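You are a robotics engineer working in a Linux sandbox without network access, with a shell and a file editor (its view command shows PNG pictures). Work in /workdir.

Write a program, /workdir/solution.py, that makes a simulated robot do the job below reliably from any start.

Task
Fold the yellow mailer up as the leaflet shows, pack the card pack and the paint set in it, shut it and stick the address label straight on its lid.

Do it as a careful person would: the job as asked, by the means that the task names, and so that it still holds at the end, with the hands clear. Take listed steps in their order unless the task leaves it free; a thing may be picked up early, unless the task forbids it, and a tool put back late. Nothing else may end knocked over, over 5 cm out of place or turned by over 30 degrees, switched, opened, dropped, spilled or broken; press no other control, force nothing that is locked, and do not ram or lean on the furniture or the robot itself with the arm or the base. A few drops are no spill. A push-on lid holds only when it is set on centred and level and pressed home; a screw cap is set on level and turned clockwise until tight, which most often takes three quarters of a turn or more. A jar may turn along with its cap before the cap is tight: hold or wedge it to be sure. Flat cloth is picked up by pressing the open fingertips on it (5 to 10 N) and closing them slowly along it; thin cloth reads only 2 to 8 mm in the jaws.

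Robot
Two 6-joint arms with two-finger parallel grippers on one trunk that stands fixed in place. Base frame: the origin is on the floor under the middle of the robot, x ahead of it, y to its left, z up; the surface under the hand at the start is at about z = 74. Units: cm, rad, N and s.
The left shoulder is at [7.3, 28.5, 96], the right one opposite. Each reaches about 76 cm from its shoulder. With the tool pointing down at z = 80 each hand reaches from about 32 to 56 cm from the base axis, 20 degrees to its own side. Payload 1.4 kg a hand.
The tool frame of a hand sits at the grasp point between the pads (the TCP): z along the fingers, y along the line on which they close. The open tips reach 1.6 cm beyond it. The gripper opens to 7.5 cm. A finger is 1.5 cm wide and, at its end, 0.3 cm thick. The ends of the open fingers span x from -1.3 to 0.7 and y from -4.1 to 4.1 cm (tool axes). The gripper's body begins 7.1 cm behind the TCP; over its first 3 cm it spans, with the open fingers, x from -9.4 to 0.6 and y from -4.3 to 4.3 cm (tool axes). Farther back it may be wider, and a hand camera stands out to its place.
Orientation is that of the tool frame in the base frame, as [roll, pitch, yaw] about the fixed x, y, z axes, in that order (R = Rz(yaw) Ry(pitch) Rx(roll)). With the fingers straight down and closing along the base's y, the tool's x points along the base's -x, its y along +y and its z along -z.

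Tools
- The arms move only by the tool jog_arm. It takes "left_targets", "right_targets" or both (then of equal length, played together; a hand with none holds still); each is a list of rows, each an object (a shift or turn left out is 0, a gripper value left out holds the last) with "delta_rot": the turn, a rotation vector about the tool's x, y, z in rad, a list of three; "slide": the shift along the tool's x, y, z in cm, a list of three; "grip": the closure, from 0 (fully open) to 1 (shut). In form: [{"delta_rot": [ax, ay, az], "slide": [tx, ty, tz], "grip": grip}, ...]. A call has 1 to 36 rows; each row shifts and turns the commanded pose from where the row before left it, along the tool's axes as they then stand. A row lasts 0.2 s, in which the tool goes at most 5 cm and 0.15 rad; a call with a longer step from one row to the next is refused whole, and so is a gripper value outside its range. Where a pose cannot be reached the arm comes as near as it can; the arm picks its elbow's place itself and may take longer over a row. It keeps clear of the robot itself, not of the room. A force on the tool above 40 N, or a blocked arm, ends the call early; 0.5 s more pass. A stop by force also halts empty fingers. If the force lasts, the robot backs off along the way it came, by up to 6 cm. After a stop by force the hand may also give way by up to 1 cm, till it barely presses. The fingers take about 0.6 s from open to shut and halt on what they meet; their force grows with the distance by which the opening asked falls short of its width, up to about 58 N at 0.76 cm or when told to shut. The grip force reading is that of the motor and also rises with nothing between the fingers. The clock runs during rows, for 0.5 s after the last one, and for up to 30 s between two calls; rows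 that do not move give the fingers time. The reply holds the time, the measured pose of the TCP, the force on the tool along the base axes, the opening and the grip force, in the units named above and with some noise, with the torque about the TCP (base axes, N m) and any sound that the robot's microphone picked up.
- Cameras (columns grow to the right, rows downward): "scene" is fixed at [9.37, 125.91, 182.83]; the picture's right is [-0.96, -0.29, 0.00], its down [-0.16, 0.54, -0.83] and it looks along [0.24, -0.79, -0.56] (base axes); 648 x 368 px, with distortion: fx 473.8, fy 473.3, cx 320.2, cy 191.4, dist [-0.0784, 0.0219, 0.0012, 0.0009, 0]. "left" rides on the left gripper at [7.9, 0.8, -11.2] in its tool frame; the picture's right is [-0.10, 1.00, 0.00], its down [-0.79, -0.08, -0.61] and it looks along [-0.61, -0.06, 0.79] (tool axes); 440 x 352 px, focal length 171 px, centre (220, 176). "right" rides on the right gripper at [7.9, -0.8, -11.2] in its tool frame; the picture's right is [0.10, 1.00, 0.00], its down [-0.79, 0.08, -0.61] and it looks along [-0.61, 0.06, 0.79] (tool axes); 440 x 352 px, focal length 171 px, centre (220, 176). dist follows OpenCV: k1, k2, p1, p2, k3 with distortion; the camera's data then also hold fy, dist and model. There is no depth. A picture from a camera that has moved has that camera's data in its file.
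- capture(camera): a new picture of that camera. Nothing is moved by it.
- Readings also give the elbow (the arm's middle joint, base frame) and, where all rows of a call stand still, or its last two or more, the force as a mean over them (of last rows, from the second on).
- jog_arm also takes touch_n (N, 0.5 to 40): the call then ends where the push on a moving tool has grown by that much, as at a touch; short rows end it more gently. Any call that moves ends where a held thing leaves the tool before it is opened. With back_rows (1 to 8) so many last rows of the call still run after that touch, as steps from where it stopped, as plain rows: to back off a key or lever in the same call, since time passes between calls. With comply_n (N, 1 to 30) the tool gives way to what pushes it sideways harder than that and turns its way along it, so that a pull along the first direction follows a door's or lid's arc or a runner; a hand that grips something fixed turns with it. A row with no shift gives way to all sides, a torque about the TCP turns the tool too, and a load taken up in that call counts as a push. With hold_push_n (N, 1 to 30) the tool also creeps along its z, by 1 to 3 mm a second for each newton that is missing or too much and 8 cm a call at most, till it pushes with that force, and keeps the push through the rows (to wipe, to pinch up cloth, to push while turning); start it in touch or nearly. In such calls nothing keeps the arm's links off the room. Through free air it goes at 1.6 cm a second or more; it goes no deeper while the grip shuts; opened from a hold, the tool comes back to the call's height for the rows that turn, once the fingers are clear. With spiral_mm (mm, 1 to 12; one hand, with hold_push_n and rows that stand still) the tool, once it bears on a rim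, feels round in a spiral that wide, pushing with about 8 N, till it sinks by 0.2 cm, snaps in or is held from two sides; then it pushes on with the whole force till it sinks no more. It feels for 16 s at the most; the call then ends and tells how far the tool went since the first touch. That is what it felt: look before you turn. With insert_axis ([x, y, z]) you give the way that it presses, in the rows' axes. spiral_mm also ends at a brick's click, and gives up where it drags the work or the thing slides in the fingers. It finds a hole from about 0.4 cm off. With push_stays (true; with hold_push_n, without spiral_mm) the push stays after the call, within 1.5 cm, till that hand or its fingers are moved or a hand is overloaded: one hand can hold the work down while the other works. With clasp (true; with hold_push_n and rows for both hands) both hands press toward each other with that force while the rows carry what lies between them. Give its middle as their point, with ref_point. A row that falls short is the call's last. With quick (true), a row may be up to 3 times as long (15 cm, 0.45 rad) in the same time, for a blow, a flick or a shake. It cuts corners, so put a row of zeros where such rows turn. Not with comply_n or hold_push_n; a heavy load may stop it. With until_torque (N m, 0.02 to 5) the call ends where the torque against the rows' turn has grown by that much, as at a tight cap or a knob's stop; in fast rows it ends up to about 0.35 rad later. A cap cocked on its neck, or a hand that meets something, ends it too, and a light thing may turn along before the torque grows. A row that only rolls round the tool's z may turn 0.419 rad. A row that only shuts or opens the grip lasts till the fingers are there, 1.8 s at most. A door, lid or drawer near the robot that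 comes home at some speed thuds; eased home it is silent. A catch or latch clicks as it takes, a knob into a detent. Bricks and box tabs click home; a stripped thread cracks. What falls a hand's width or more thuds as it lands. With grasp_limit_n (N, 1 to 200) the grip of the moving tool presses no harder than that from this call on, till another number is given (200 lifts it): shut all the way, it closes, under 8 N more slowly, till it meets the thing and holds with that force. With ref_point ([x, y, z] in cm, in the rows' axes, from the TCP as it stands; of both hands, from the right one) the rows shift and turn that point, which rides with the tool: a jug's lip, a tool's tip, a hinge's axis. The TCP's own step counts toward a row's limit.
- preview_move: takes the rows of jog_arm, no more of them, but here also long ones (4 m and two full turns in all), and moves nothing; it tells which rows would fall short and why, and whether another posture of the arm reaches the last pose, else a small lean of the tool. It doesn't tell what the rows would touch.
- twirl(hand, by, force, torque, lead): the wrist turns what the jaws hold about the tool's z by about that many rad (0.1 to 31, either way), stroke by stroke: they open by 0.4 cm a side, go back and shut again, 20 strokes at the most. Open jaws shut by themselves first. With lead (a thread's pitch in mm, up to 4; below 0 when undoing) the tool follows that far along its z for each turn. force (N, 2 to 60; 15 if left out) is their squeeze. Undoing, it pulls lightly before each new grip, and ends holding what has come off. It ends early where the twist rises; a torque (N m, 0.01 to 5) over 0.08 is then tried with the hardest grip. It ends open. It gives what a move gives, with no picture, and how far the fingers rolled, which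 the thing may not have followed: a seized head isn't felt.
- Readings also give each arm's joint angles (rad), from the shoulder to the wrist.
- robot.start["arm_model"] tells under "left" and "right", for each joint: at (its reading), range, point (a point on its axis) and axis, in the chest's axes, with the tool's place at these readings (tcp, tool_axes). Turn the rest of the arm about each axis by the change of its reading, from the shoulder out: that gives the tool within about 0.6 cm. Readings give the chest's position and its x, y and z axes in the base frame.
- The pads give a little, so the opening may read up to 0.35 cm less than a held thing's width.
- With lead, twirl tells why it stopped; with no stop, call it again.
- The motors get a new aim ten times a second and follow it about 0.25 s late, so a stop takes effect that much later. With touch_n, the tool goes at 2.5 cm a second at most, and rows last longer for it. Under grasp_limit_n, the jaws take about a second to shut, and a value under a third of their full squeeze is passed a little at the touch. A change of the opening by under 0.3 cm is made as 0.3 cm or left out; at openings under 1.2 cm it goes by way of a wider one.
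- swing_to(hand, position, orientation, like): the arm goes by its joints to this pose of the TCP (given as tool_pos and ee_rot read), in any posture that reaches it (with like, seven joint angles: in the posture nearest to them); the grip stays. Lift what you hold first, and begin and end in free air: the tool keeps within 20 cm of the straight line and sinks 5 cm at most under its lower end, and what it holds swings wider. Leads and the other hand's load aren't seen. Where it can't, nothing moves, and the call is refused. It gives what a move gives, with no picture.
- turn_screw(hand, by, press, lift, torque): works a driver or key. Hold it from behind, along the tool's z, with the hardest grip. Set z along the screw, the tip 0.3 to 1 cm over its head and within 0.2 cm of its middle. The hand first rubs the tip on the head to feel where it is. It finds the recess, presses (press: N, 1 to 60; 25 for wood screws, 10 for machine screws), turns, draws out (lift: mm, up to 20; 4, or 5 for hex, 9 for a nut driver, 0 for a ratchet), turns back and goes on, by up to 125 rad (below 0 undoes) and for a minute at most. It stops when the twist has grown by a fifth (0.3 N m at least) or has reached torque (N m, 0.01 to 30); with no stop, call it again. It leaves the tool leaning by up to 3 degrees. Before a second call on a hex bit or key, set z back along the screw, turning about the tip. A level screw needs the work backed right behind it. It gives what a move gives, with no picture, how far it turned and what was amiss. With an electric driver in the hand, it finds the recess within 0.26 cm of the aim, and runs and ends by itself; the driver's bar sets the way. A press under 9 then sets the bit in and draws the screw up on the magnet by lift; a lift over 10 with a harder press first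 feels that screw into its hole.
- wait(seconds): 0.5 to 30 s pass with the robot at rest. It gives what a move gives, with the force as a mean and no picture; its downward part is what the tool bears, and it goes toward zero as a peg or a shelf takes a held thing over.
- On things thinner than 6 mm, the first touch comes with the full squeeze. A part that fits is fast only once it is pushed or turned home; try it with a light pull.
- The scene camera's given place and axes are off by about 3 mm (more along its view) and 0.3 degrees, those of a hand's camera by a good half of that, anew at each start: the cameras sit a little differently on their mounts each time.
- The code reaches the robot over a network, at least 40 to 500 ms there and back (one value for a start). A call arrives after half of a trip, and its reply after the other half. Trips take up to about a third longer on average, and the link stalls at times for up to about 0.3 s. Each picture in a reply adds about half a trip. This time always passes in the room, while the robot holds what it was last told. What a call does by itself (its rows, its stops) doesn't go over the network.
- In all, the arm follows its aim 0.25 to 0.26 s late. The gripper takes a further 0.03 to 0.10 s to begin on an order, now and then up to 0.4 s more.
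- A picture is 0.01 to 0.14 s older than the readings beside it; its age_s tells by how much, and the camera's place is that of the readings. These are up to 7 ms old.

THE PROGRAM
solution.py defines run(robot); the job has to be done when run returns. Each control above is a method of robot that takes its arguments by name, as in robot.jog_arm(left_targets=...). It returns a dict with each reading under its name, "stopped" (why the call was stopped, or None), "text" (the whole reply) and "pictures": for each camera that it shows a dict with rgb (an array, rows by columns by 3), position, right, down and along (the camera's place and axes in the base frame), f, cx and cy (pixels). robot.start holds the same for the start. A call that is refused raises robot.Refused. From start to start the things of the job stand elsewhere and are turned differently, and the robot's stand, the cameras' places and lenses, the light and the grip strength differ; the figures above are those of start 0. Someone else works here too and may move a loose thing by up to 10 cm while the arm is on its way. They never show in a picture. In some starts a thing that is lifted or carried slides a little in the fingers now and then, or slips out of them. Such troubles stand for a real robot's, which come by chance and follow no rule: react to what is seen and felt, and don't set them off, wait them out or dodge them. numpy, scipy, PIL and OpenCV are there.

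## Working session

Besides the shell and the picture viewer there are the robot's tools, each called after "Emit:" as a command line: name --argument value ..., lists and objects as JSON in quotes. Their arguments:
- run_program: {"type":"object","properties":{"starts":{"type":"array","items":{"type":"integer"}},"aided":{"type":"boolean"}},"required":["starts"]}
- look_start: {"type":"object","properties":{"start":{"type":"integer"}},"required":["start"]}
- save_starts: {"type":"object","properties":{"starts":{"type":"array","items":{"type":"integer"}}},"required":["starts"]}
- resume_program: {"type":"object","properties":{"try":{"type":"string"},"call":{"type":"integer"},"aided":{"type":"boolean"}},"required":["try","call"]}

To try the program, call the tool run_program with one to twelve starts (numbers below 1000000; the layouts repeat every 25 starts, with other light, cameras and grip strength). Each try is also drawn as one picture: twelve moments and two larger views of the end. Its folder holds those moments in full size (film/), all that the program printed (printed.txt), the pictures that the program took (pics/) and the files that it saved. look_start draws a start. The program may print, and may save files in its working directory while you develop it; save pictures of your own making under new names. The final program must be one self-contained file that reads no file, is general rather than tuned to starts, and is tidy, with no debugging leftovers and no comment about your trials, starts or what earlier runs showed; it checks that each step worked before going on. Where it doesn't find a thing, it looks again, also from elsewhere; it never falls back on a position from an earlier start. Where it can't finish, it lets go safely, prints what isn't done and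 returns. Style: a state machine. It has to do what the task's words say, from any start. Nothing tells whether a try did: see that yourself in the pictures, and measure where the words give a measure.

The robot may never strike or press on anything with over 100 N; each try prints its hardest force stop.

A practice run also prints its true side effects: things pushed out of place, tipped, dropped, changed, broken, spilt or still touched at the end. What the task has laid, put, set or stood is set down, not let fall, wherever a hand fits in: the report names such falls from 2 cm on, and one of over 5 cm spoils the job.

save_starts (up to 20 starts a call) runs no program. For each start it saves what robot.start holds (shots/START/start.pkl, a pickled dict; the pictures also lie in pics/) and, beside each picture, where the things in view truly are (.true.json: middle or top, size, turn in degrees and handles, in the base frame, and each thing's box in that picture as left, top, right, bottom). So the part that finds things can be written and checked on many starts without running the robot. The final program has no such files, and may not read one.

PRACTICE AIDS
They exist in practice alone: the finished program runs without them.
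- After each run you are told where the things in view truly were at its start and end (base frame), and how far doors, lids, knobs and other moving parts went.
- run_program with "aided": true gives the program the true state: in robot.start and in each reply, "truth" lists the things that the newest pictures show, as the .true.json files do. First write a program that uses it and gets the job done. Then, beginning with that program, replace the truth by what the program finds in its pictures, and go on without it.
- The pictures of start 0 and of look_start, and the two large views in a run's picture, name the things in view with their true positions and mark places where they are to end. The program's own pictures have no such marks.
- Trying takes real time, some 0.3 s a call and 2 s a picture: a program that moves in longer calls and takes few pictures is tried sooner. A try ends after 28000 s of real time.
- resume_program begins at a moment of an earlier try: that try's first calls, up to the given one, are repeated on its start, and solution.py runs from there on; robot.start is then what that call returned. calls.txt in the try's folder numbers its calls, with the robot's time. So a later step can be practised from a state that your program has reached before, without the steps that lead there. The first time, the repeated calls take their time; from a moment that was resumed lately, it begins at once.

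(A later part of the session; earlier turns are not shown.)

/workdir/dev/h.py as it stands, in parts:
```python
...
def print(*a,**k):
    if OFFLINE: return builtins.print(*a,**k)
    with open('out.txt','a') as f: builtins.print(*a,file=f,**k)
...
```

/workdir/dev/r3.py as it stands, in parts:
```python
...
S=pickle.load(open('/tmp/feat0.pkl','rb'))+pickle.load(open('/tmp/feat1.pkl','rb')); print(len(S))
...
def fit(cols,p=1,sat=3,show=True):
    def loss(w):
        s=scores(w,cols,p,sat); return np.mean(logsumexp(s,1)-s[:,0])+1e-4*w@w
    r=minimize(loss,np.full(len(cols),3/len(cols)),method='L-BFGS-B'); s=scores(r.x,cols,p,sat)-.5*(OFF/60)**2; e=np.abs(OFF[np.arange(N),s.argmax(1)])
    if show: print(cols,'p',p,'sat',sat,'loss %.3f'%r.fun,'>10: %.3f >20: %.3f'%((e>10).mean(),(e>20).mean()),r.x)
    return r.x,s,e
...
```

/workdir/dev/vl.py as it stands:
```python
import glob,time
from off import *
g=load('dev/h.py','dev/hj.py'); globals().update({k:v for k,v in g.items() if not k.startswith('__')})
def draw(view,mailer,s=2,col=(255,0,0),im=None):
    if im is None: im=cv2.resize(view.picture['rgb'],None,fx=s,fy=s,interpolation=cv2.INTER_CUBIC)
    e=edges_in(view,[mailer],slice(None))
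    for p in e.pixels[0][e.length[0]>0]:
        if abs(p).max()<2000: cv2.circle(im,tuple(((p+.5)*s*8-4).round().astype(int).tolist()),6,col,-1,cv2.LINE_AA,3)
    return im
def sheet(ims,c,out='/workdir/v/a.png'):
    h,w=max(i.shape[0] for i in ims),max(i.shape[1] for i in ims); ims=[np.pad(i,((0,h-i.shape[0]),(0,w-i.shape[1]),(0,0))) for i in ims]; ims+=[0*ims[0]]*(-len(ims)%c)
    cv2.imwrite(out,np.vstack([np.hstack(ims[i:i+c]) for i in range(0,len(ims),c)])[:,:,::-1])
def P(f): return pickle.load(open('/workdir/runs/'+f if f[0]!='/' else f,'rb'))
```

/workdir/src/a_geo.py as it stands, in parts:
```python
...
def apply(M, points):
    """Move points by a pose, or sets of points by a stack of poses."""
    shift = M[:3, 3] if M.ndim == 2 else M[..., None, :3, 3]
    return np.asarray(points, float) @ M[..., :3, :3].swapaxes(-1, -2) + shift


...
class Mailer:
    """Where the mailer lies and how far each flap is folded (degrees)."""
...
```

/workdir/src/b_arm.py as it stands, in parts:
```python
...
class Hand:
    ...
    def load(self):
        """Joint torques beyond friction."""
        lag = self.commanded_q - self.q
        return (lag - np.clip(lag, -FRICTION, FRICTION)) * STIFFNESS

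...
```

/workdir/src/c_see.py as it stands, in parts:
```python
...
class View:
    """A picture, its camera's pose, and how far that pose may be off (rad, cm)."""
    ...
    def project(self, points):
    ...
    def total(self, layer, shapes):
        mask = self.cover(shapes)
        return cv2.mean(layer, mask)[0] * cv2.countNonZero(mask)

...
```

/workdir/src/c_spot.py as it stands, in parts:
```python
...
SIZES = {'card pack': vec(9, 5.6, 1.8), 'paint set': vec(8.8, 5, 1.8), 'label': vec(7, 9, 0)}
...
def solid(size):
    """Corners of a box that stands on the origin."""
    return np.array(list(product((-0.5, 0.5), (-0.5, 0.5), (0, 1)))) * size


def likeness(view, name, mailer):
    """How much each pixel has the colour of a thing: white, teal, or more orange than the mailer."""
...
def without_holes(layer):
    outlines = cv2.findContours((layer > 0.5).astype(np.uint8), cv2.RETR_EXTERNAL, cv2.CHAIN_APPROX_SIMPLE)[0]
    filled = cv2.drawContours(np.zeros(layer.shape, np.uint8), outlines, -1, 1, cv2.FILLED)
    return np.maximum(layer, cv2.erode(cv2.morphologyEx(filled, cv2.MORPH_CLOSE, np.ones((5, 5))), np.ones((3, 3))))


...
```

```bash
cd /workdir/dev; cat > r4.py <<'E'
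from r3 import *
for c in ([7,20],[7,17,20],[5,7,20],[5,7,15,20],[6,8,20],[7,11,20],[5,7,11,15,20],[7,12,20],[7,12,17,20]): fit(c)
for p,sat in ((1,1.5),(1,6),(1,0),(1.5,3),(.5,3)): fit([7,20],p,sat)
w,s,e=fit([7,20],1,3)
P=np.exp(s-logsumexp(s,1)[:,None]); best=OFF[np.arange(N),s.argmax(1)]; sd=np.sqrt((P*(OFF-best[:,None])**2).sum(1))
for lo,hi in ((0,3),(3,6),(6,10),(10,15),(15,99)):
    k=(sd>=lo)&(sd<hi); print(lo,k.sum(),(e[k]>10).mean().round(3),(e[k]>20).mean().round(3))
for k in np.flatnonzero((e>15)&(sd<10)): print(S[k][0].split('runs/')[1],S[k][1],'true %.0f off %.0f sd %.1f'%(S[k][2][0],best[k],sd[k]),D[k].round())
E
python3 r4.py | cut -c1-150
```

```text
2070
[7, 20] p 1 sat 3 loss 0.718 >10: 0.062 >20: 0.022 [11.96  4.37]
[7, 17, 20] p 1 sat 3 loss 0.716 >10: 0.059 >20: 0.021 [12.28 -2.21  4.33]
[5, 7, 20] p 1 sat 3 loss 0.707 >10: 0.071 >20: 0.024 [2.52 8.38 4.41]
[5, 7, 15, 20] p 1 sat 3 loss 0.653 >10: 0.066 >20: 0.024 [ 5.25  7.38 -2.88  4.48]
[6, 8, 20] p 1 sat 3 loss 0.712 >10: 0.064 >20: 0.023 [7.94 4.49 4.69]
[7, 11, 20] p 1 sat 3 loss 0.653 >10: 0.062 >20: 0.024 [ 8.28 11.13  5.15]
[5, 7, 11, 15, 20] p 1 sat 3 loss 0.621 >10: 0.059 >20: 0.021 [ 3.47  5.16  9.57 -1.91  5.25]
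[7, 12, 20] p 1 sat 3 loss 0.687 >10: 0.066 >20: 0.029 [ 8.57 10.74  4.67]
[7, 12, 17, 20] p 1 sat 3 loss 0.684 >10: 0.062 >20: 0.025 [ 8.95 11.05 -2.89  4.6 ]
[7, 20] p 1 sat 1.5 loss 0.742 >10: 0.066 >20: 0.027 [15.12  6.63]
[7, 20] p 1 sat 6 loss 0.726 >10: 0.060 >20: 0.021 [10.44  3.55]
[7, 20] p 1 sat 0 loss 0.741 >10: 0.060 >20: 0.020 [9.25 3.09]
[7, 20] p 1.5 sat 3 loss 0.744 >10: 0.069 >20: 0.023 [9.93 3.51]
[7, 20] p 0.5 sat 3 loss 0.716 >10: 0.060 >20: 0.022 [13.11  5.4 ]
[7, 20] p 1 sat 3 loss 0.718 >10: 0.062 >20: 0.022 [11.96  4.37]
0 935 0.001 0.0
3 392 0.01 0.0
6 318 0.057 0.006
10 195 0.133 0.026
15 230 0.343 0.17
070_start0/look_0639.pkl ('inner', 1) true 96 off -26 sd 9.3 [60. 33.]
070_start15/look_0659.pkl ('inner', -1) true 99 off -26 sd 9.3 [33. 56.]
```

```bash
cd /workdir/dev; cat > /tmp/s2.py <<'E'
import sys; sys.path.insert(0,'/workdir/dev')
from vl import *
g['_register']()
for run in sorted(glob.glob('/workdir/runs/070_*')):
    last={}
    for f in sorted(glob.glob(run+'/ck_*.pkl'),key=lambda f:int(f.split('_')[-1][:-4])):
        job,tr,tag=pickle.load(open(f,'rb'))
        for n,t in tr.items():
            if 'now' in t or n=='yellow mailer' or 'centre' not in t: continue
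            p=np.r_[t['centre'],t.get('yaw',0)]
            if n in last and np.linalg.norm(p[:3]-last[n][:3])>1 and p[2]>74.0 and not(n in('card pack','paint set') and p[2]<75.5 and 'pack' in prev) and 'label' not in prev: print(run[-7:],prev,'|',n,last[n].round(1),p.round(1))
            last[n]=p
        prev=tag
print(list(tr)[:40])
E
python3 /tmp/s2.py | cut -c1-400 | sed 's/yellow mailer: [a-z ]*//g' | head -30
```

```text
_start0 crease the right inner wall | folded painting t-shirt [ 48.   41.9  75.  -91. ] [ 47.   41.5  77.1 -89. ]
_start0 crease the left inner wall | folded painting t-shirt [ 47.   41.5  77.1 -89. ] [ 48.   41.9  75.  -91. ]
_start0 pack the paint set | blue ringed brush [ 67.  -56.2  76.1 -90. ] [ 67.  -65.5  76.1 -90. ]
_start0 pack the paint set | yellow ringed brush [ 67.  -62.4  76.1 -90. ] [ 67.  -68.6  76.1 -90. ]
_start0 make room to finish | card pack [ 42.1 -14.   75.2  12. ] [38.  -8.2 75.2  1. ]
_start0 make room to finish | paint set [40.8 -7.5 75.2 10. ] [38.  -1.7 75.2 -1. ]
_start0 make room to finish | folded painting t-shirt [ 48.   41.9  75.  -91. ] [ 47.   41.5  77.1 -89. ]
_start0 fold the right wing | folded painting t-shirt [ 47.   41.5  77.1 -89. ] [ 48.   41.9  75.  -91. ]
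_start0 fold the tuck flap | card pack [38.  -8.1 75.2 -1. ] [40.6 -8.2 75.2 -4. ]
_start0 fold the tuck flap | paint set [38.1 -1.5 75.2 -3. ] [40.7 -1.5 75.2 -3. ]
_start0 fold the tuck flap | folded painting t-shirt [ 48.   41.9  75.  -91. ] [ 47.   41.5  77.1 -89. ]
_start0 shut the lid | folded painting t-shirt [ 47.   41.5  77.1 -89. ] [ 48.   41.9  75.  -91. ]
_start0 shut the lid | card pack [40.2 -8.4 75.2 -4. ] [41.9 -8.7 75.2 -4. ]
_start0 shut the lid | paint set [40.3 -1.6 75.2 -3. ] [42.1 -1.6 75.2 -3. ]
_start1 pack the paint set | blue ringed brush [ 62.  -46.2  76.1 -90. ] [ 62.  -55.6  76.1 -90. ]
_start1 pack the paint set | red ringed brush [ 62.  -49.3  76.1 -90. ] [ 62.  -61.7  76.1 -90. ]
start11 crease the right inner wall | folded painting t-shirt [ 48.   46.9  75.  -91. ] [ 47.   46.5  77.1 -89. ]
start11 crease the left inner wall | folded painting t-shirt [ 47.   46.5  77.1 -89. ] [ 48.   46.9  75.  -91. ]
start11 make room to fold the second side | folded painting t-shirt [ 48.   46.9  75.  -91. ] [ 47.   46.5  77.1 -89. ]
start11 pack the card pack | card pack [ 42.3 -38.6  76.  -99. ] [  45.  -40.   76. -101.]
start11 pack the paint set | blue ringed brush [ 67.  -51.2  76.1 -90. ] [ 67.  -60.5  76.1 -90. ]
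start11 fold the tuck flap | card pack [39.5 -0.3 75.2 -2. ] [41.7 -0.4 75.2 -3. ]
start11 fold the tuck flap | paint set [39.8  6.1 75.2 -2. ] [42.   6.1 75.2 -3. ]
start11 shut the lid | folded painting t-shirt [ 47.   46.5  77.1 -89. ] [ 48.   46.9  75.  -91. ]
start15 pack the card pack | blue ringed brush [ 57.  -41.2  76.1 -90. ] [ 57.  -50.5  76.1 -90. ]
start15 pack the paint set | red ringed brush [ 57.  -56.7  76.1 -90. ] [ 57.  -44.3  76.1 -90. ]
start15 fold the tuck flap | card pack [  37.6   -2.9   75.2 -175. ] [  39.9   -2.6   75.2 -176. ]
start15 fold the tuck flap | paint set [  37.     3.6   75.2 -175. ] [  39.4    3.9   75.2 -176. ]
_start2 roll the first side wall over | folded painting t-shirt [ 48.   46.9  75.  -91. ] [ 47.   46.5  77.1 -89. ]
_start2 pack the card pack | folded painting t-shirt [ 47.   46.5  77.1 -89. ] [ 48.   46.9  75.  -91. ]
```

```bash
cd /workdir/dev; python3 /tmp/s2.py | grep -v "brush\|t-shirt" | grep "start6\|start8\|start21\|start1 " | cut -c1-120 | head -14; grep -n "NOTICE" ../runs/070_start6/out.txt | head -12 | cut -c1-130; grep -n "Could not" ../runs/070_start{6,8,21,1}/out.txt | cut -c9-150 | head -30
```

```text
_start6 make room to crease | card pack [ 56.7 -36.1  76.1 108. ] [ 50.5 -32.9  76.1  96. ]
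_start6 make room to crease | paint set [ 46.9 -38.5  76.1 101. ] [ 40.6 -33.3  76.1  89. ]
_start6 crease the front wall | small goods board [ 52.  -37.2  74.8 103. ] [ 45.5 -33.1  74.6  92. ]
_start6 crease the right inner wall | paint set [ 40.5 -33.4  76.1  90. ] [ 40.9 -32.   76.1  84. ]
14: NOTICE #23 card pack False true 55.8 -35.5 109 z75.2 off -0.08 -0.16 -178.8° dz-0.1 in box frame 26.97 3.95 166.4°
17: NOTICE #26 card pack False true 55.8 -35.5 109 z75.2 off -0.22 -0.18 179.7° dz-0.1 in box frame 26.96 4.00 166.5°
19: NOTICE #28 card pack False true 55.8 -35.5 109 z75.2 off -0.04 -0.04 -179.8° dz-0.1 in box frame 26.99 3.82 166.1°
21: NOTICE #30 card pack True true 55.8 -35.5 109 z75.2 off 0.36 -0.04 179.7° dz-0.1 in box frame 26.97 3.99 166.5°
22: NOTICE #30 paint set True true 46.0 -38.0 102 z75.2 off 0.09 -0.21 179.2° dz-0.1 in box frame 23.89 -5.62 159.5°
23: NOTICE #30 label True true 38.4 25.8 -114 z81.5 off 0.01 0.23 0.2° dz0.0 in box frame -34.08 22.09 -56.5°
43: NOTICE #64 card pack True true 55.6 -35.8 109 z75.2 off -0.17 0.15 178.9° dz-0.1 in box frame 26.97 3.95 166.4°
44: NOTICE #64 paint set True true 45.8 -38.3 102 z75.2 off 0.00 -0.20 178.4° dz-0.1 in box frame 23.88 -5.66 159.4°
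45: NOTICE #64 label True true 38.5 25.5 -114 z81.5 off -0.15 0.26 -0.1° dz0.0 in box frame -34.05 22.14 -56.6°
070_start6/out.txt:185:Could not crease the right inner wall: stopped in row 5 (right hand): the force on the tool passed its limit at 42 N (t
070_start6/out.txt:201:Could not crease the right inner wall: stopped in row 5 (right hand): the force on the tool passed its limit at 41 N (t
070_start6/out.txt:217:Could not crease the right inner wall: stopped in row 5 (right hand): the force on the tool passed its limit at 40 N (t
070_start6/out.txt:233:Could not crease the right inner wall: stopped in row 5 (right hand): the force on the tool passed its limit at 43 N (t
070_start6/out.txt:249:Could not crease the right inner wall: stopped in row 5 (right hand): the force on the tool passed its limit at 41 N (t
070_start8/out.txt:311:Could not fold the first ears in: a flap does not stay up.
070_start8/out.txt:592:Could not pack the card pack: the card pack is not to be seen.
070_start21/out.txt:528:Could not pack the paint set: the paint set is not to be seen.
070_start1/out.txt:160:Could not crease the left inner wall: a pose was out of reach.
070_start1/out.txt:174:Could not crease the left inner wall: a pose was out of reach.
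070_start1/out.txt:214:Could not stand the front wall up: stopped in row 3 (left hand): the force on the tool passed its limit at 40 N (the re
070_start1/out.txt:535:Could not pack the paint set: the paint set is not to be seen.
```

```bash
cd /workdir; sed -n '40,49p' runs/070_start6/out.txt | cut -c1-140; grep -i "moved\|someone\|place" runs/070_start6/printed.txt | head -5 | cut -c1-300; sed -n '60,68p' runs/070_start6/calls.txt | cut -c1-200; grep -n "pack the card" -A9 runs/070_start11/out.txt | head -14 | cut -c1-140
```

```text
#60 151s r [-2.1 -5.9 6 ] m[0.11 -0.03 0.06] 0.3° F [1 1 -1] o0.00 
#62 155s r [8.7 -13.6 19.5] m[-0.17 -0.01 0.04] 0.4° F [1 1 -0] o0.00 
 FIT #64 155s cpu7 share 1.00 true 39.2 -15.2 -58 gauge -0.80 -1.07 0.6°
 NOTICE #64 card pack True true 55.6 -35.8 109 z75.2 off -0.17 0.15 178.9° dz-0.1 in box frame 26.97 3.95 166.4°
 NOTICE #64 paint set True true 45.8 -38.3 102 z75.2 off 0.00 -0.20 178.4° dz-0.1 in box frame 23.88 -5.66 159.4°
 NOTICE #64 label True true 38.5 25.5 -114 z81.5 off -0.15 0.26 -0.1° dz0.0 in box frame -34.05 22.14 -56.6°
 SURVEY edge 23.0 far 79.0 board 50.8 -37.1 103
== CK 64 make room to crease t=155 
 EFFORTS 38 -15 -58: 10.7 | 39 -7 -95: x2 | 39 -7 -80: 6.0 | 37 -7 -85: 6.7 | 41 -7 -90: x2 | 39 -8 -105: x2 | 37 -8 -95: 7.8 | 39 -6 -70: 7
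 SLIDE 37.9 -15.1 -58 > 39.0 -7.0 -80 2
60 151.2 s jog_arm
61 151.5 s capture
62 155.0 s jog_arm
63 155.4 s capture
64 155.9 s capture
65 179.3 s jog_arm
66 179.6 s capture
67 180.2 s capture
68 182.0 s jog_arm
571:== CK 629 pack the card pack t=955 fr=90 Rfe=90 Lfe=90 Ri=96 Rr=83 Ro=90 Rbe=90 Lo=90 Lr=83 ba=89 Lbe=90 Li=96
572- NOTICE #629 card pack False true 42.8 -37.7 -98 z75.1 off -25.97 -0.46 7.1° dz-1.1 in box frame 41.31 3.44 -7.0°
573-#630 958s l [-25.9 -8.7 19.3] m[0.05 0.15 -0.19] 1.2° F [-0 0 -0] o0.00 
574-#631 963s r [17.8 1.7 16.7] m[0.22 -0.14 -0.23] 1.8° F [1 -4 -1] o0.00 
575- NOTICE #632 card pack False true 42.8 -37.7 -98 z75.1 off None in box frame 41.30 3.48 -6.9°
576-#633 965s r [37.9 8.4 13.4] m[-0.25 0.1 -0.02] 0.5° F [-1 -3 0] o0.00 
577- NOTICE #634 card pack True true 42.8 -37.7 -98 z75.1 off -0.13 0.10 0.1° dz0.0 in box frame 41.31 3.40 -7.1°
578- > take the card pack right (xy -0.6 0.1 yaw -176 tilt 34, xy -0.6 0.1 yaw -176 tilt 34) cost 1.8 k3 fr/finger10:1.6 table/cam:5.5
579-#636 977s r [39.2 4.1 7 ] m[-0.13 0.01 -0.3 ] 0.7° F [1 1 0] o7.49 
580- LOOK #638 977s cpu0.5 fit 0.47 off -0.45 -0.02 -0.3° | Lfe=90 Lbe=90 Lo=90 Lr=83 Li=96 | ERR  
--
582:Could not pack the card pack: the card pack is not where it was.
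583-#639 979s r [39.2 4.1 6.8] m[0.06 -0.03 -0.13] 0.1° F [0 0 -0] o7.49 
584-#640 980s r [35.4 5.2 12.8] m[-0.01 0.07 0.04] 0.2° F [1 -1 -2] o7.49 
```

```bash
cd /workdir/dev; cat > /tmp/s3.py <<'E'
import sys; sys.path.insert(0,'/workdir/dev')
from vl import *
ims=[]; L=[]
for f in sorted(glob.glob('/workdir/runs/070_*/thing_*.pkl')):
    d=P(f)
    if d['true'][2,3]<74.8 and d['name']!='label': L.append((f,d))
print(len(L))
seen=set()
for f,d in L:
    k=(f.split('/')[-2],d['name'])
    if k in seen or len(ims)>=12: continue
    if k[0][-1] not in '81': continue
    seen.add(k); m=Mailer(*d['mailer'])
    vs=[View(p,c) for p,c in zip(d['pics'],d['cams'])]; v=max(vs,key=lambda v:v.total(v.clear,[apply(d['true'],solid(SIZES[d['name']]))]))
    im=v.picture['rgb'].copy(); cv2.polylines(im,[cv2.convexHull(v.project(apply(d['true'],solid(SIZES[d['name']]))).astype(np.int32))],True,(255,0,0))
    ims+=[im,np.repeat((255*without_holes(likeness(v,d['name'],m)))[...,None],3,2).astype(np.uint8)]
sheet(ims,4)
E
python3 /tmp/s3.py
```

```text
48
```

View /workdir/v/a.png

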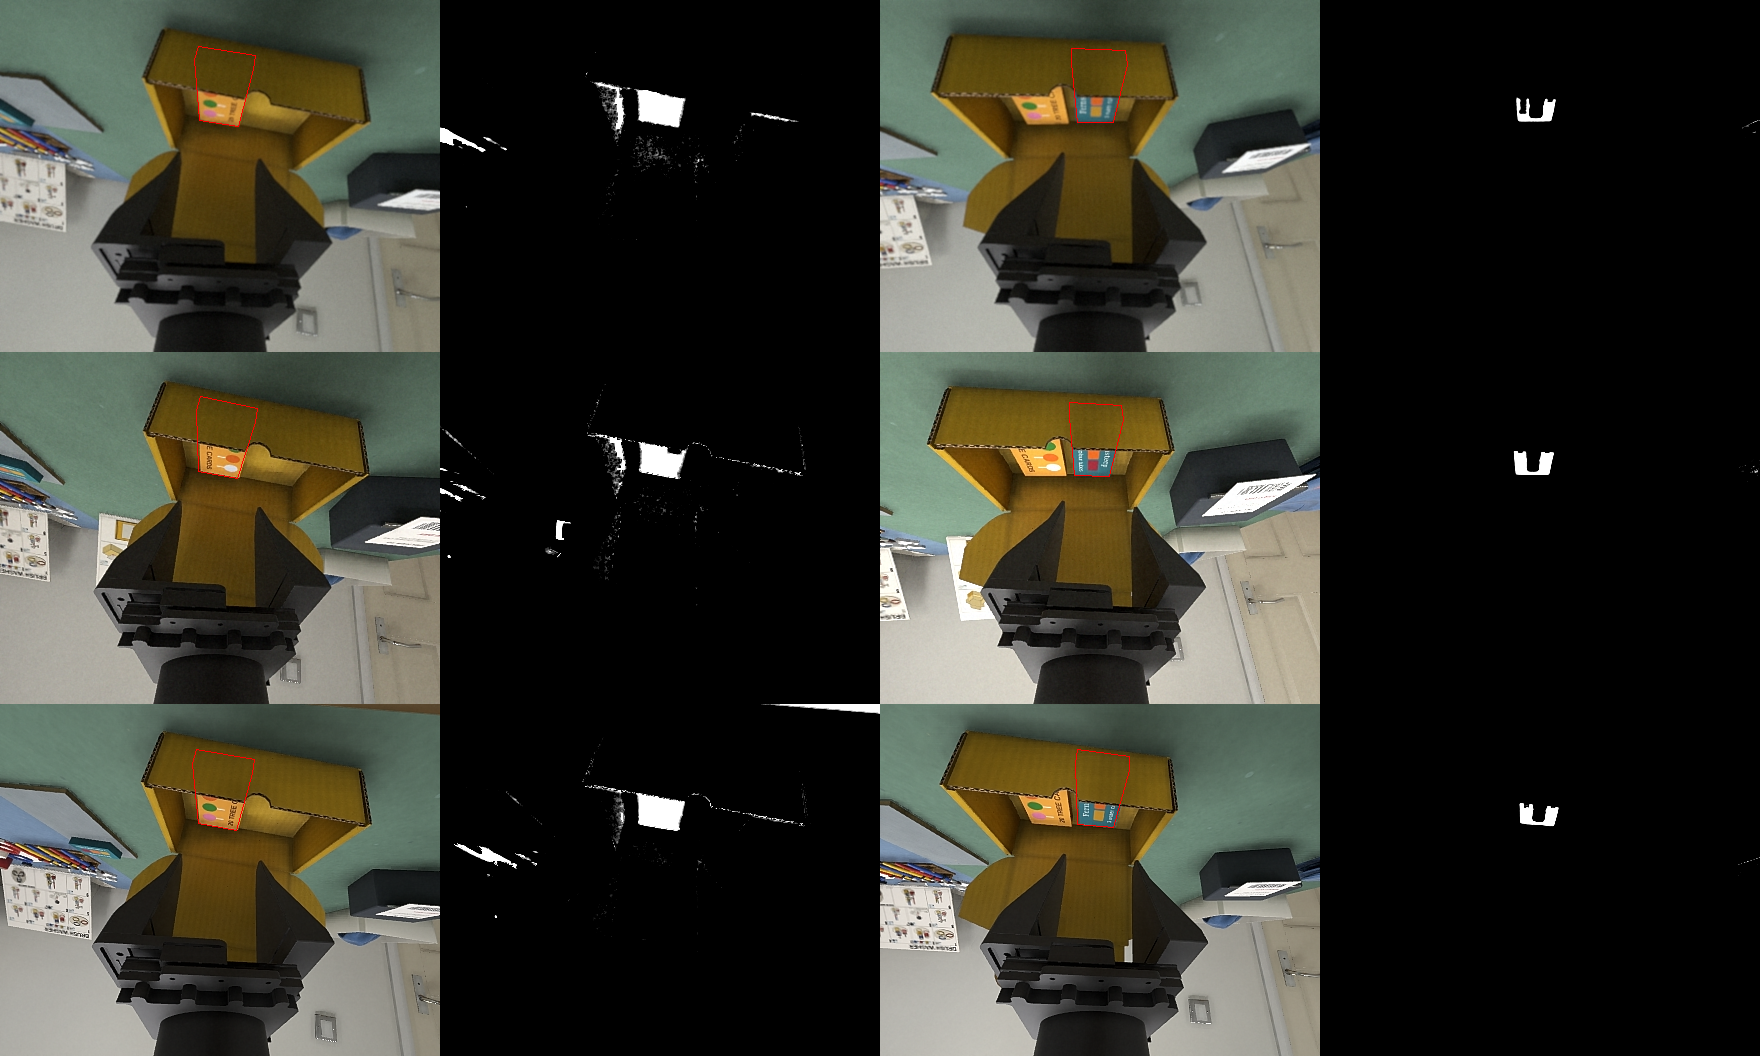

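```bash
cd /workdir; sed -n '152,174p;208,214p' runs/070_start1/out.txt | sed 's/ cpu[0-9.]*//; s/| ERR.*//; s/(the readings are.*//' | cut -c1-170; grep -rh "short" runs/0[0-5]*/out.txt runs/0[0-5]*/printed.txt 2>/dev/null | cut -c1-420 | sort | uniq | awk 'NR%7==1' | head -5
```

```text
 LOOK #182 324s fit 0.42 off 0.04 -0.05 0.2° | fr=59 Rbe=62 Ri=69 
== CK 182 crease the left inner wall t=324 fr=59 Lbe=67 Ri=69 Rbe=62
 > flip a flap left ((-2, -25, -1), 48) cost 1.6 k2 fr/finger10:1.9 trunk/cam:2.3
#183 328s r [30.3 -4.8 19.5] m[-0.15 -0.04 0.07] 0.1° F [-1 1 -1] o0.00 
#184 331s l [-18.9 -2 5.5] m[-0.08 0.04 0.07] 0.2° F [-1 -0 1] o7.48 
 LOOK #186 331s fit 0.50 off 0.00 -0.13 0.1° | fr=59 Ri=69 Lbe=67 
#187 332s l [-19 -2 0.9] m[-0.08 0.03 -0.04] 0.2° F [1 -1 2] o7.48 
#188 334s l [-19.1 -2.2 0.5] m[-0.18 -0.19 0.27] 1.6° F [0 -5 25] o7.42 a pose was out of reach
Could not crease the left inner wall: a pose was out of reach.
#189 335s l [-19.1 -2.2 0.5] m[-0.01 0 -0 ] 0.1° F [1 -4 25] o7.42 
#190 336s l [-19.1 -2.2 0.5] m[0.18 2.94 -6.36] 0.1° F [1 -4 24] o7.42 a pose was out of reach
#191 339s l [-29.7 -6.8 17.3] m[-0.93 -1.58 -2.19] 10.3° F [1 0 -1] o0.00 |box -0.9 -0.8 0.0 0° t0 
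 LOOK #193 339s fit 0.31 off -0.10 -0.11 0.1° | Ri=68 
== CK 193 make room to crease t=339 fr=59 Lbe=67 Ri=68 Rbe=62
 EFFORTS 35 2 -90: 4.3 | 40 -4 -90: 5.2 | 38 -4 -90: 1.5 | 39 -3 -100: 7.6 | 40 -4 -80: 1.6
== CK 193 crease the left inner wall t=339 fr=59 Lbe=67 Ri=68 Rbe=62
 > flip a flap left ((-2, -25, -1), 48) cost 1.9 k2 trunk/cam:1.5 fr/finger10:1.9
#194 345s l [-19.1 -1.9 5.7] m[-0.22 0.13 0.19] 0.2° F [-1 -0 2] o7.46 
 LOOK #196 345s fit 0.49 off -0.03 -0.14 -0.0° | fr=59 Ri=68 Lbe=67 
#197 347s l [-18.9 -2 1.1] m[0.06 -0.01 0.15] 0.1° F [0 0 2] o7.46 
#198 348s l [-18.9 -2 1 ] m[0.05 -0.04 -0.01] 0.3° F [1 0 1] o7.46 
#199 349s l [-19 -2.2 0.6] m[-0.07 -0.17 0.36] 0.7° F [2 -4 18] o7.41 a pose was out of reach
Could not crease the left inner wall: a pose was out of reach.
 > sweep a flap round right ((0.0/0.2, 0, 90), (-4, 4.8), 160) cost 1.3 k1 trunk/body:2.3 Rfe/finger7:3.1
 > hold the mailer down left (xy -6.3 2.2 yaw -112 tilt 31, 20) cost 1.9 k1 Lbe/body:1.5 other:2.5
#232 400s l [-5.5 2.2 6.5] m[0.02 0.03 0.14] 0.5° F [0 0 0] o0.62 
 LOOK #234 400s fit 0.42 off 0.08 0.02 0.1° | fr=59 Rbe=62 Lbe=67 Li=69 
#235 402s l [-5.6 2.1 1 ] m[-0.1 -0.05 0.57] 0.2° F [-0 -0 5] o0.62 
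#236 403s l [-5.7 2.1 0.9] m[-0.17 -0.14 0.47] 0.6° F [-0 1 0] o0.00 stopped in row 3 (left hand): the force on the tool passed its limit at 40 
Could not stand the front wall up: stopped in row 3 (left hand): the force on the tool passed its limit at 40 N 
#13 r tip [ 4.91 -5.92  0.67] lag [0. 0. 0.] F [-2.8  1.6 -2.1] o 7.45  right hand out of reach, approached as far as the arm can: row 2 (row 2: joint 4 at its end (1 is at the shoulder); short by 2.1 cm and 0.0 rad) fw=16 | box 0.0 0.0 0.2 0
#20 r tip [  5.16 -10.61   5.05] lag [0. 0. 0.] F [-1.6  1.9 -0.6] o 4.35  right hand out of reach, approached as far as the arm can: row 1 (row 1: the arm would meet the other arm; short by 0.4 cm and 0.105 rad) fw=16 | box 0.0 0.0 0.2 0
#29 r tip [ 5.15 -8.77  3.79] lag [0. 0. 0.] F [-3.1  3.2 -0.6] o 3.79  right hand out of reach, approached as far as the arm can: row 1 (row 1: the arm would meet the other arm; short by 0.2 cm and 0.122 rad) fw=16 | box 0.0 0.0 0.2 0
#38 r tip [ 5.25 -8.8   3.73] lag [0. 0. 0.] F [-1.3  1.6 -1.3] o 6.79  right hand out of reach, approached as far as the arm can: row 1 (row 1: the arm would meet the other arm; short by 0.4 cm and 0.105 rad) fw=16 | box 0.0 0.0 0.2 0
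#48 r tip [ 4.39 -5.28  2.4 ] lag [0. 0. 0.] F [-2.9  1.8  2.5] o 6.76  right hand out of reach, approached as far as the arm can: row 1 (row 1: joint 4 at its end (1 is at the shoulder); short by 0.8 cm and 0.087 rad) fw=12 | box -0.2 4.0 0.2 2
```

```bash
cd /workdir; for s in 1 2 6 8 11 21 15 0; do echo "-- $s"; sed -n '/CK.*fold the first ears in/,/CK.*raise the first side/p' runs/070_start$s/out.txt | grep -v "^#.* [lr] .*o0.6\|hold the" | awk '/sweep a flap/{print substr($0,23,50)} /^#/{ if (match($0,/(fr|[LR]fe)=[0-9]+.*/)) printf "%s; ", substr($0,RSTART,22)} /CK/{match($0,/fr=[0-9]+/); print "CK",substr($0,RSTART,RLENGTH)}' | head -7 | cut -c1-130; done
```

```text
-- 1
CK fr=82
right ((0.0/0.2, 0.35, 90), (-1.6, 4), 148) cost 1
Rfe=29 Rr=1 fr=95 ; Rfe=12 fr=83 ; right ((0.0/0.4, 0.35, 90), (-1.6, 4), 148) cost 1
Rfe=157 fr=75 ; Rfe=86 ; right ((0.0/0.2, 0, 0), (0, 4), 152) cost 0.7 k5 b
CK fr=75
-- 2
CK fr=83
left ((0.0/-0.2, 0.35, -90), (1.6, 4), 148) cost 1
Lfe=32 Lr=1 fr=94 ; Lfe=14 fr=83 |box -0.1; left ((0.0/-0.4, 0.35, -90), (1.6, 4), 148) cost 1
Lfe=158 fr=75 ; Lfe=86 ; left ((0.2/-0.2, 0, 0), (0, 4), 152) cost 0.9 k5 b
CK fr=75
-- 6
-- 8
CK fr=83
right ((0.0/0.2, 0.35, 90), (-1.6, 4), 148) cost 1
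Rfe=32 fr=94 ; Rfe=15 fr=84 ; right ((0.0/0.2, 0.35, 90), (-1.6, 4), 148) cost 1
Rfe=36 fr=94 ; Rfe=17 fr=84 ; CK fr=83
CK fr=83
right ((0.0/0.4, 0.35, 90), (-1.6, 4), 148) cost 1
right ((0.0/0.4, 0.35, 90), (-1.6, 4), 148) cost 1
-- 11
CK fr=84
left ((0.4/0.0, 0.35, 30), (1.6, 4), 148) cost 1.3
Lfe=160 fr=74 ; Lfe=87 ; left ((0.2/-0.4, 0, 0), (0, 4), 152) cost 1.0 k5 b
CK fr=74
-- 21
CK fr=82
right ((0.0/0.2, 0.35, 90), (-1.6, 4), 148) cost 1
Rfe=29 Rr=1 fr=95 ; Rfe=12 fr=82 ; right ((0.0/0.4, 0.35, 90), (-1.6, 4), 148) cost 1
Rfe=159 fr=75 ; Rfe=86 ; right ((0.2/0.2, 0, 0), (0, 4), 152) cost 0.9 k5 b
CK fr=75
-- 15
CK fr=80
left ((0.0/-0.2, 0.35, -90), (1.6, 4), 148) cost 1
Lfe=29 fr=95 ; Lfe=13 fr=80 ; left ((0.2/-0.2, 0.35, -90), (1.6, 4), 148) cost 2
Lfe=42 fr=93 ; Lfe=21 fr=80 ; CK fr=80
CK fr=80
left ((0.2/-0.2, 0.35, -90), (1.6, 4), 148) cost 1
left ((0.2/-0.2, 0.35, -90), (1.6, 4), 148) cost 1
-- 0
CK fr=83
left ((0.0/-0.2, 0.35, -90), (1.6, 4), 148) cost 1
Lfe=34 fr=94 ; Lfe=15 fr=84 ; left ((0.2/-0.2, 0.35, -90), (1.6, 4), 148) cost 1
Lfe=71 fr=92 ; Lfe=44 fr=83 ; CK fr=83
CK fr=83
left ((0.2/0.0, 0.35, 30), (1.6, 4), 148) cost 1.2
left ((0.2/0.0, 0.35, 30), (1.6, 4), 148) cost 1.2
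```

```bash
cd /workdir; grep -n "Could not\|TILT" runs/070_start2/out.txt | sed 's/ cpu[0-9.]*//; s/| ERR.*TILT/TILT/' | cut -c1-150 | head -12; grep -c "TILT" runs/070_start*/out.txt | tr '\n' ' '; dev/bt 070_start2 "Could not roll" 9 3 1 | cut -c1-150; echo; dev/bt 070_start2 "Could not roll" 7 0 2 | cut -c1-150
```

```text
419:Could not roll the first side wall over: stopped in row 7 (left hand): the held thing left the tool; the commanded pose is now the measured one.
528:Could not roll the first side wall over: the tabs do not click.
858:Could not shut the lid: the lid does not stay shut.
927:Could not stick the label on: the label is not to be seen.
runs/070_start0/out.txt:0 runs/070_start1/out.txt:0 runs/070_start11/out.txt:0 runs/070_start15/out.txt:1 runs/070_start2/out.txt:0 runs/070_start21/out.txt:0 runs/070_start6/out.txt:0 runs/070_start8/out.txt:0 #464 722s l [-8 0.8 4.4] m[0.21 -0.41 0.35] 1.0° F [-0 -0 1] o2.75 |box 0.3 0.2 0.0 0° t0 stopped in row 2 (left hand): the held thing left the tool; 
#465 722s l [-8.1 0.9 4.3] m[0.12 -0.37 0.31] 1.0° F [-2 -5 6] o2.75 |box 0.3 0.2 0.0 0° t0 
#466 724s l [-8.1 1.1 4.4] m[0.26 -0.38 0.55] 0.8° F [-3 -5 7] o2.40 Li=119 Lr=30 |box 0.4 0.4 0.0 -1° t1 
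#467 725s l [-8.3 1 4.2] m[0.68 -0.46 0.6 ] 2.3° F [-1 -3 10] o1.75 lag3.5/0.10 Lr=40 |box 0.4 0.4 -0.1 -1° t0 
#468 727s l [-8.3 1.1 4.2] m[0.61 -0.42 0.59] 2.1° F [-1 -3 9] o1.62 lag3.5/0.10 Lr=44 |box 0.4 0.4 -0.1 -1° t0 
#469 728s l [-8.7 1.1 4.1] m[0.28 -0.43 0.46] 1.2° F [-2 -2 9] o0.90 lag3.2/0.09 Li=124 Lr=53 Lo=90 |box 0.4 0.4 0.0 -1° t0 
 tab 7.43 0.68 #470 jaws 1.50>1.55 grip 5 Fz 6 Li=122 Lr=44 
#472 734s l [-8.7 0.9 2.9] m[0.24 -0.65 -0.68] 2.4° F [3 0 4] o1.50 Lr=48 
#472 734s r [10 2.3 2.3] m[0.15 -0.31 -0.51] 3.4° F [-0 0 -0] o0.20 stopped in row 7 (left hand): the held thing left the tool; the commanded p
Could not roll the first side wall over: stopped in row 7 (left hand): the held thing left the tool; the commanded pose is now the measured one.
#473 735s l [-8.4 0.8 2.8] m[0.31 -0.07 -0.13] 1.3° F [-1 -1 1] o4.00 Li=114 Lo=89 Lr=39 
#474 737s l [-8.9 -1 8.6] m[-0.18 -0.4 -0.73] 1.7° F [-1 -0 -1] o4.00 Li=78 Lr=26 Lfe=86 Lo=60 
#475 739s r [9.8 1.7 1.9] m[-0.1 -0.53 -0.49] 1.6° F [0 1 -0] o2.65 Li=72 Rbe=71 Lo=50 

#587 881s l [-8.7 3.7 2.1] m[0.56 0.27 0.32] 2.0° F [1 1 10] o1.05 lag5.1/0.16 
#588 882s l [-8.6 3.6 2.1] m[0.68 0.25 0.27] 2.3° F [2 -1 19] o1.05 lag8.7/0.27 
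#589 882s l [-8.8 3.3 1.6] m[0.42 -0.07 -0.18] 1.6° F [-0 -2 27] o1.05 lag11.6/0.36 
#590 883s l [-8.8 3.2 1.4] m[0.41 -0.17 -0.41] 1.3° F [-1 -2 29] o1.05 lag13.5/0.42 
 tab 8.70 0.31 #592 jaws 0.00>0.88 grip 41 Fz 28  
 tab 8.33 0.31 #594 jaws 1.60>1.55 grip 0 Fz 29 Li=106 
#596 890s l [-8.7 3.8 2.1] m[0.55 0.38 0.35] 1.6° F [-1 -1 2] o1.55 
Could not roll the first side wall over: the tabs do not click.
```

```bash
cd /workdir; sed -n '424,528p' runs/070_start2/out.txt | grep -n "CK\|LOOK\|>\|tab\|ba=\|fr=" | sed 's/ cpu[0-9.]*//; s/| ERR.*//; s/ m\[[^]]*\]//; s/cost.*//' | cut -c1-135 | awk 'NR<=34 || NR%3==0' | head -48
```

```text
1:#477 743s l [-38.4 -1.3 19.4] 1.2° F [-1 0 1] o0.00 ba=43 
3: LOOK #480 746s fit 0.46 off 0.21 -0.04 0.1° | fr=82 Rfe=-6 Rbe=71 Ri=67 
4:== CK 480 make room to fold the first side t=746 Ri=67 Rfe=-6 Lfe=86 fr=82 Rbe=71 Lo=50 ba=43 Lr=24 Li=72 Lbe=90
6: > pinch a flap left ((5, 15, 1), 2.4, 81.9, (fr=89)) 
8: LOOK #483 752s fit -0.03 -0.40 off 0.00 0.00 0.7° | fr=82 ba=43 Rfe=-6 Rbe=71 Ri=67 Lfe=86 Lbe=90 Lo=50 Lr=24 Li=72 
10:#485 757s l [-5 -6.1 3.8] 0.3° F [3 3 -0] o0.62 fr=78 |box -0.0 0.6 -0.1 -1° t0 
11:#486 759s l [-5 -6.1 3.9] 0.3° F [-0 1 -0] o0.30 fr=81 ba=42 |box -0.2 0.4 0.0 0° t0 
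13:#489 762s l [-5.1 -6.1 3.8] 0.4° F [-2 -2 1] o0.25 fr=89 
15: > pinch a flap right ((0, -40, 1), 2.8, 71.4, (ba=95)) 
17: LOOK #493 765s fit 0.42 off -0.15 0.02 0.3° | fr=89 Rbe=71 Ri=67 Lfe=86 Lbe=90 Lo=49 Lr=24 Li=72 
27:#504 780s l [-5 -6 3.8] 0.4° F [1 1 0] o3.05 fr=83 
30:#507 787s r [10 2.7 2.9] 0.6° F [1 1 7] o0.20 lag3.0/0.09 ba=92 
32:== CK 508 roll the first side wall over t=788 Ri=67 Rfe=-6 Lfe=86 fr=83 Rbe=71 Lo=49 ba=92 Lr=24 Li=72 Lbe=90
33:#509 789s r [10 3.2 3.3] 1.7° F [0 0 5] o0.23 lag5.6/0.20 ba=84 |box 0.0 0.1 -0.1 -2° t0 
34: > roll a side wall left (28, 42) 
36: LOOK #512 793s fit 0.41 off 0.12 0.12 0.7° | ba=84 Rfe=-6 Rbe=71 Ri=67 Lfe=86 Lo=49 Lr=24 Li=72 
49: tab 7.90 0.55 #525 jaws 1.50>1.52 grip 1 Fz 3 Lr=50 
53: tab 6.84 0.88 #529 jaws 3.40>3.42 grip 1 Fz 5  
58: tab 8.48 0.43 #535 jaws 1.02>1.05 grip 1 Fz 3 Li=120 
62: tab 8.70 0.31 #540 jaws 0.00>0.85 grip 40 Fz 24 Lr=70 
63: tab 7.86 0.32 #542 jaws 1.60>1.60 grip 1 Fz 24 Li=99 Lr=73 
65: tab 6.63 0.73 #545 jaws 3.40>3.38 grip 0 Fz 2 Li=95 Lr=65 ba=91 
70: tab 8.54 0.33 #551 jaws 1.02>1.05 grip 1 Fz 4 Li=110 Lr=68 
74: tab 8.69 0.31 #556 jaws 0.00>0.85 grip 44 Fz 25 Lr=70 
75: tab 7.84 0.32 #558 jaws 1.60>1.60 grip 2 Fz 24 Li=99 Lr=74 
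77: tab 6.70 0.71 #561 jaws 3.40>3.40 grip 0 Fz 2 Li=95 Lr=66 
83: tab 8.51 0.32 #568 jaws 1.02>1.05 grip 5 Fz 4 Li=109 Lr=69 
88: tab 8.70 0.31 #574 jaws 0.00>0.88 grip 45 Fz 26  
89: tab 8.55 0.31 #576 jaws 1.60>1.55 grip 0 Fz 27  
91: tab 6.95 0.61 #579 jaws 3.40>3.38 grip 0 Fz 1 Li=97 Lr=66 
97: tab 8.50 0.32 #586 jaws 1.02>1.05 grip 5 Fz 4 Li=109 Lr=69 
102: tab 8.70 0.31 #592 jaws 0.00>0.88 grip 41 Fz 28  
103: tab 8.33 0.31 #594 jaws 1.60>1.55 grip 0 Fz 29 Li=106 
105:Could not roll the first side wall over: the tabs do not click.
```

```bash
cd /workdir; for s in 1 2 8 11 21 15 0; do echo -n "$s: "; awk '/CK.*roll the/{printf " | "} /jaws 3.40/{printf "o"} /jaws 1.02/{t=$2} /SOUND.*lick/{printf "C"} /jaws 0.00>[01]/{ if ($1=="tab" && $2!="nan") printf "(%s %s>%s %s)", t,$2,$3,substr($6,6)}' runs/070_start$s/out.txt; echo; done | cut -c1-250; grep -h "LOOK" runs/070_*/out.txt | awk '{print $6}' | sort -n | awk '{a[NR]=$1} END{for(i=1;i<=24;i+=2) printf "%s ",a[i]; print a[int(NR/10)],a[int(NR/2)]}'
```

```text
1:  | o(8.64 8.71>0.23 0.90)C | o(8.45 8.70>0.30 0.87)oC(8.63 8.70>0.08 0.87)
2:  |  | o(8.48 8.70>0.31 0.85)o(8.54 8.69>0.31 0.85)o(8.51 8.70>0.31 0.88)o(8.50 8.70>0.31 0.88) | o(8.69 8.70>0.31 0.85)o(8.59 8.70>0.30 0.85)o(8.69 8.70>0.30 0.85)oC(8.70 8.70>0.20 0.88) | oC(8.69 8.70>0.19 0.88)(8.69 8.58>0.17 0.05)
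8:  | o(8.57 8.70>0.30 0.87)C | o(8.55 8.71>0.30 0.84)oC(8.57 8.70>0.18 0.87)
11:  | oC(8.70 8.71>0.18 0.88) | oC(8.54 8.71>0.17 0.88)(8.54 8.58>0.18 0.03)
21:  | o(8.69 8.70>0.32 0.85)oC(8.67 8.71>0.17 0.87) | oC(8.51 8.70>0.09 0.87)
15:  | o(8.37 8.70>0.32 0.86)o(8.69 8.70>0.25 0.88)C | oC(8.52 8.70>0.07 0.86)(8.52 8.57>0.20 0.04)
0:  | o(8.50 8.70>0.33 0.85)o(8.51 8.70>0.24 0.86)C | oC(8.69 8.70>0.19 0.86)(8.69 8.58>0.16 1.04)
-0.03 0.01 0.08 0.15 0.18 0.19 0.21 0.22 0.24 0.25 0.26 0.27 0.32 0.45
```

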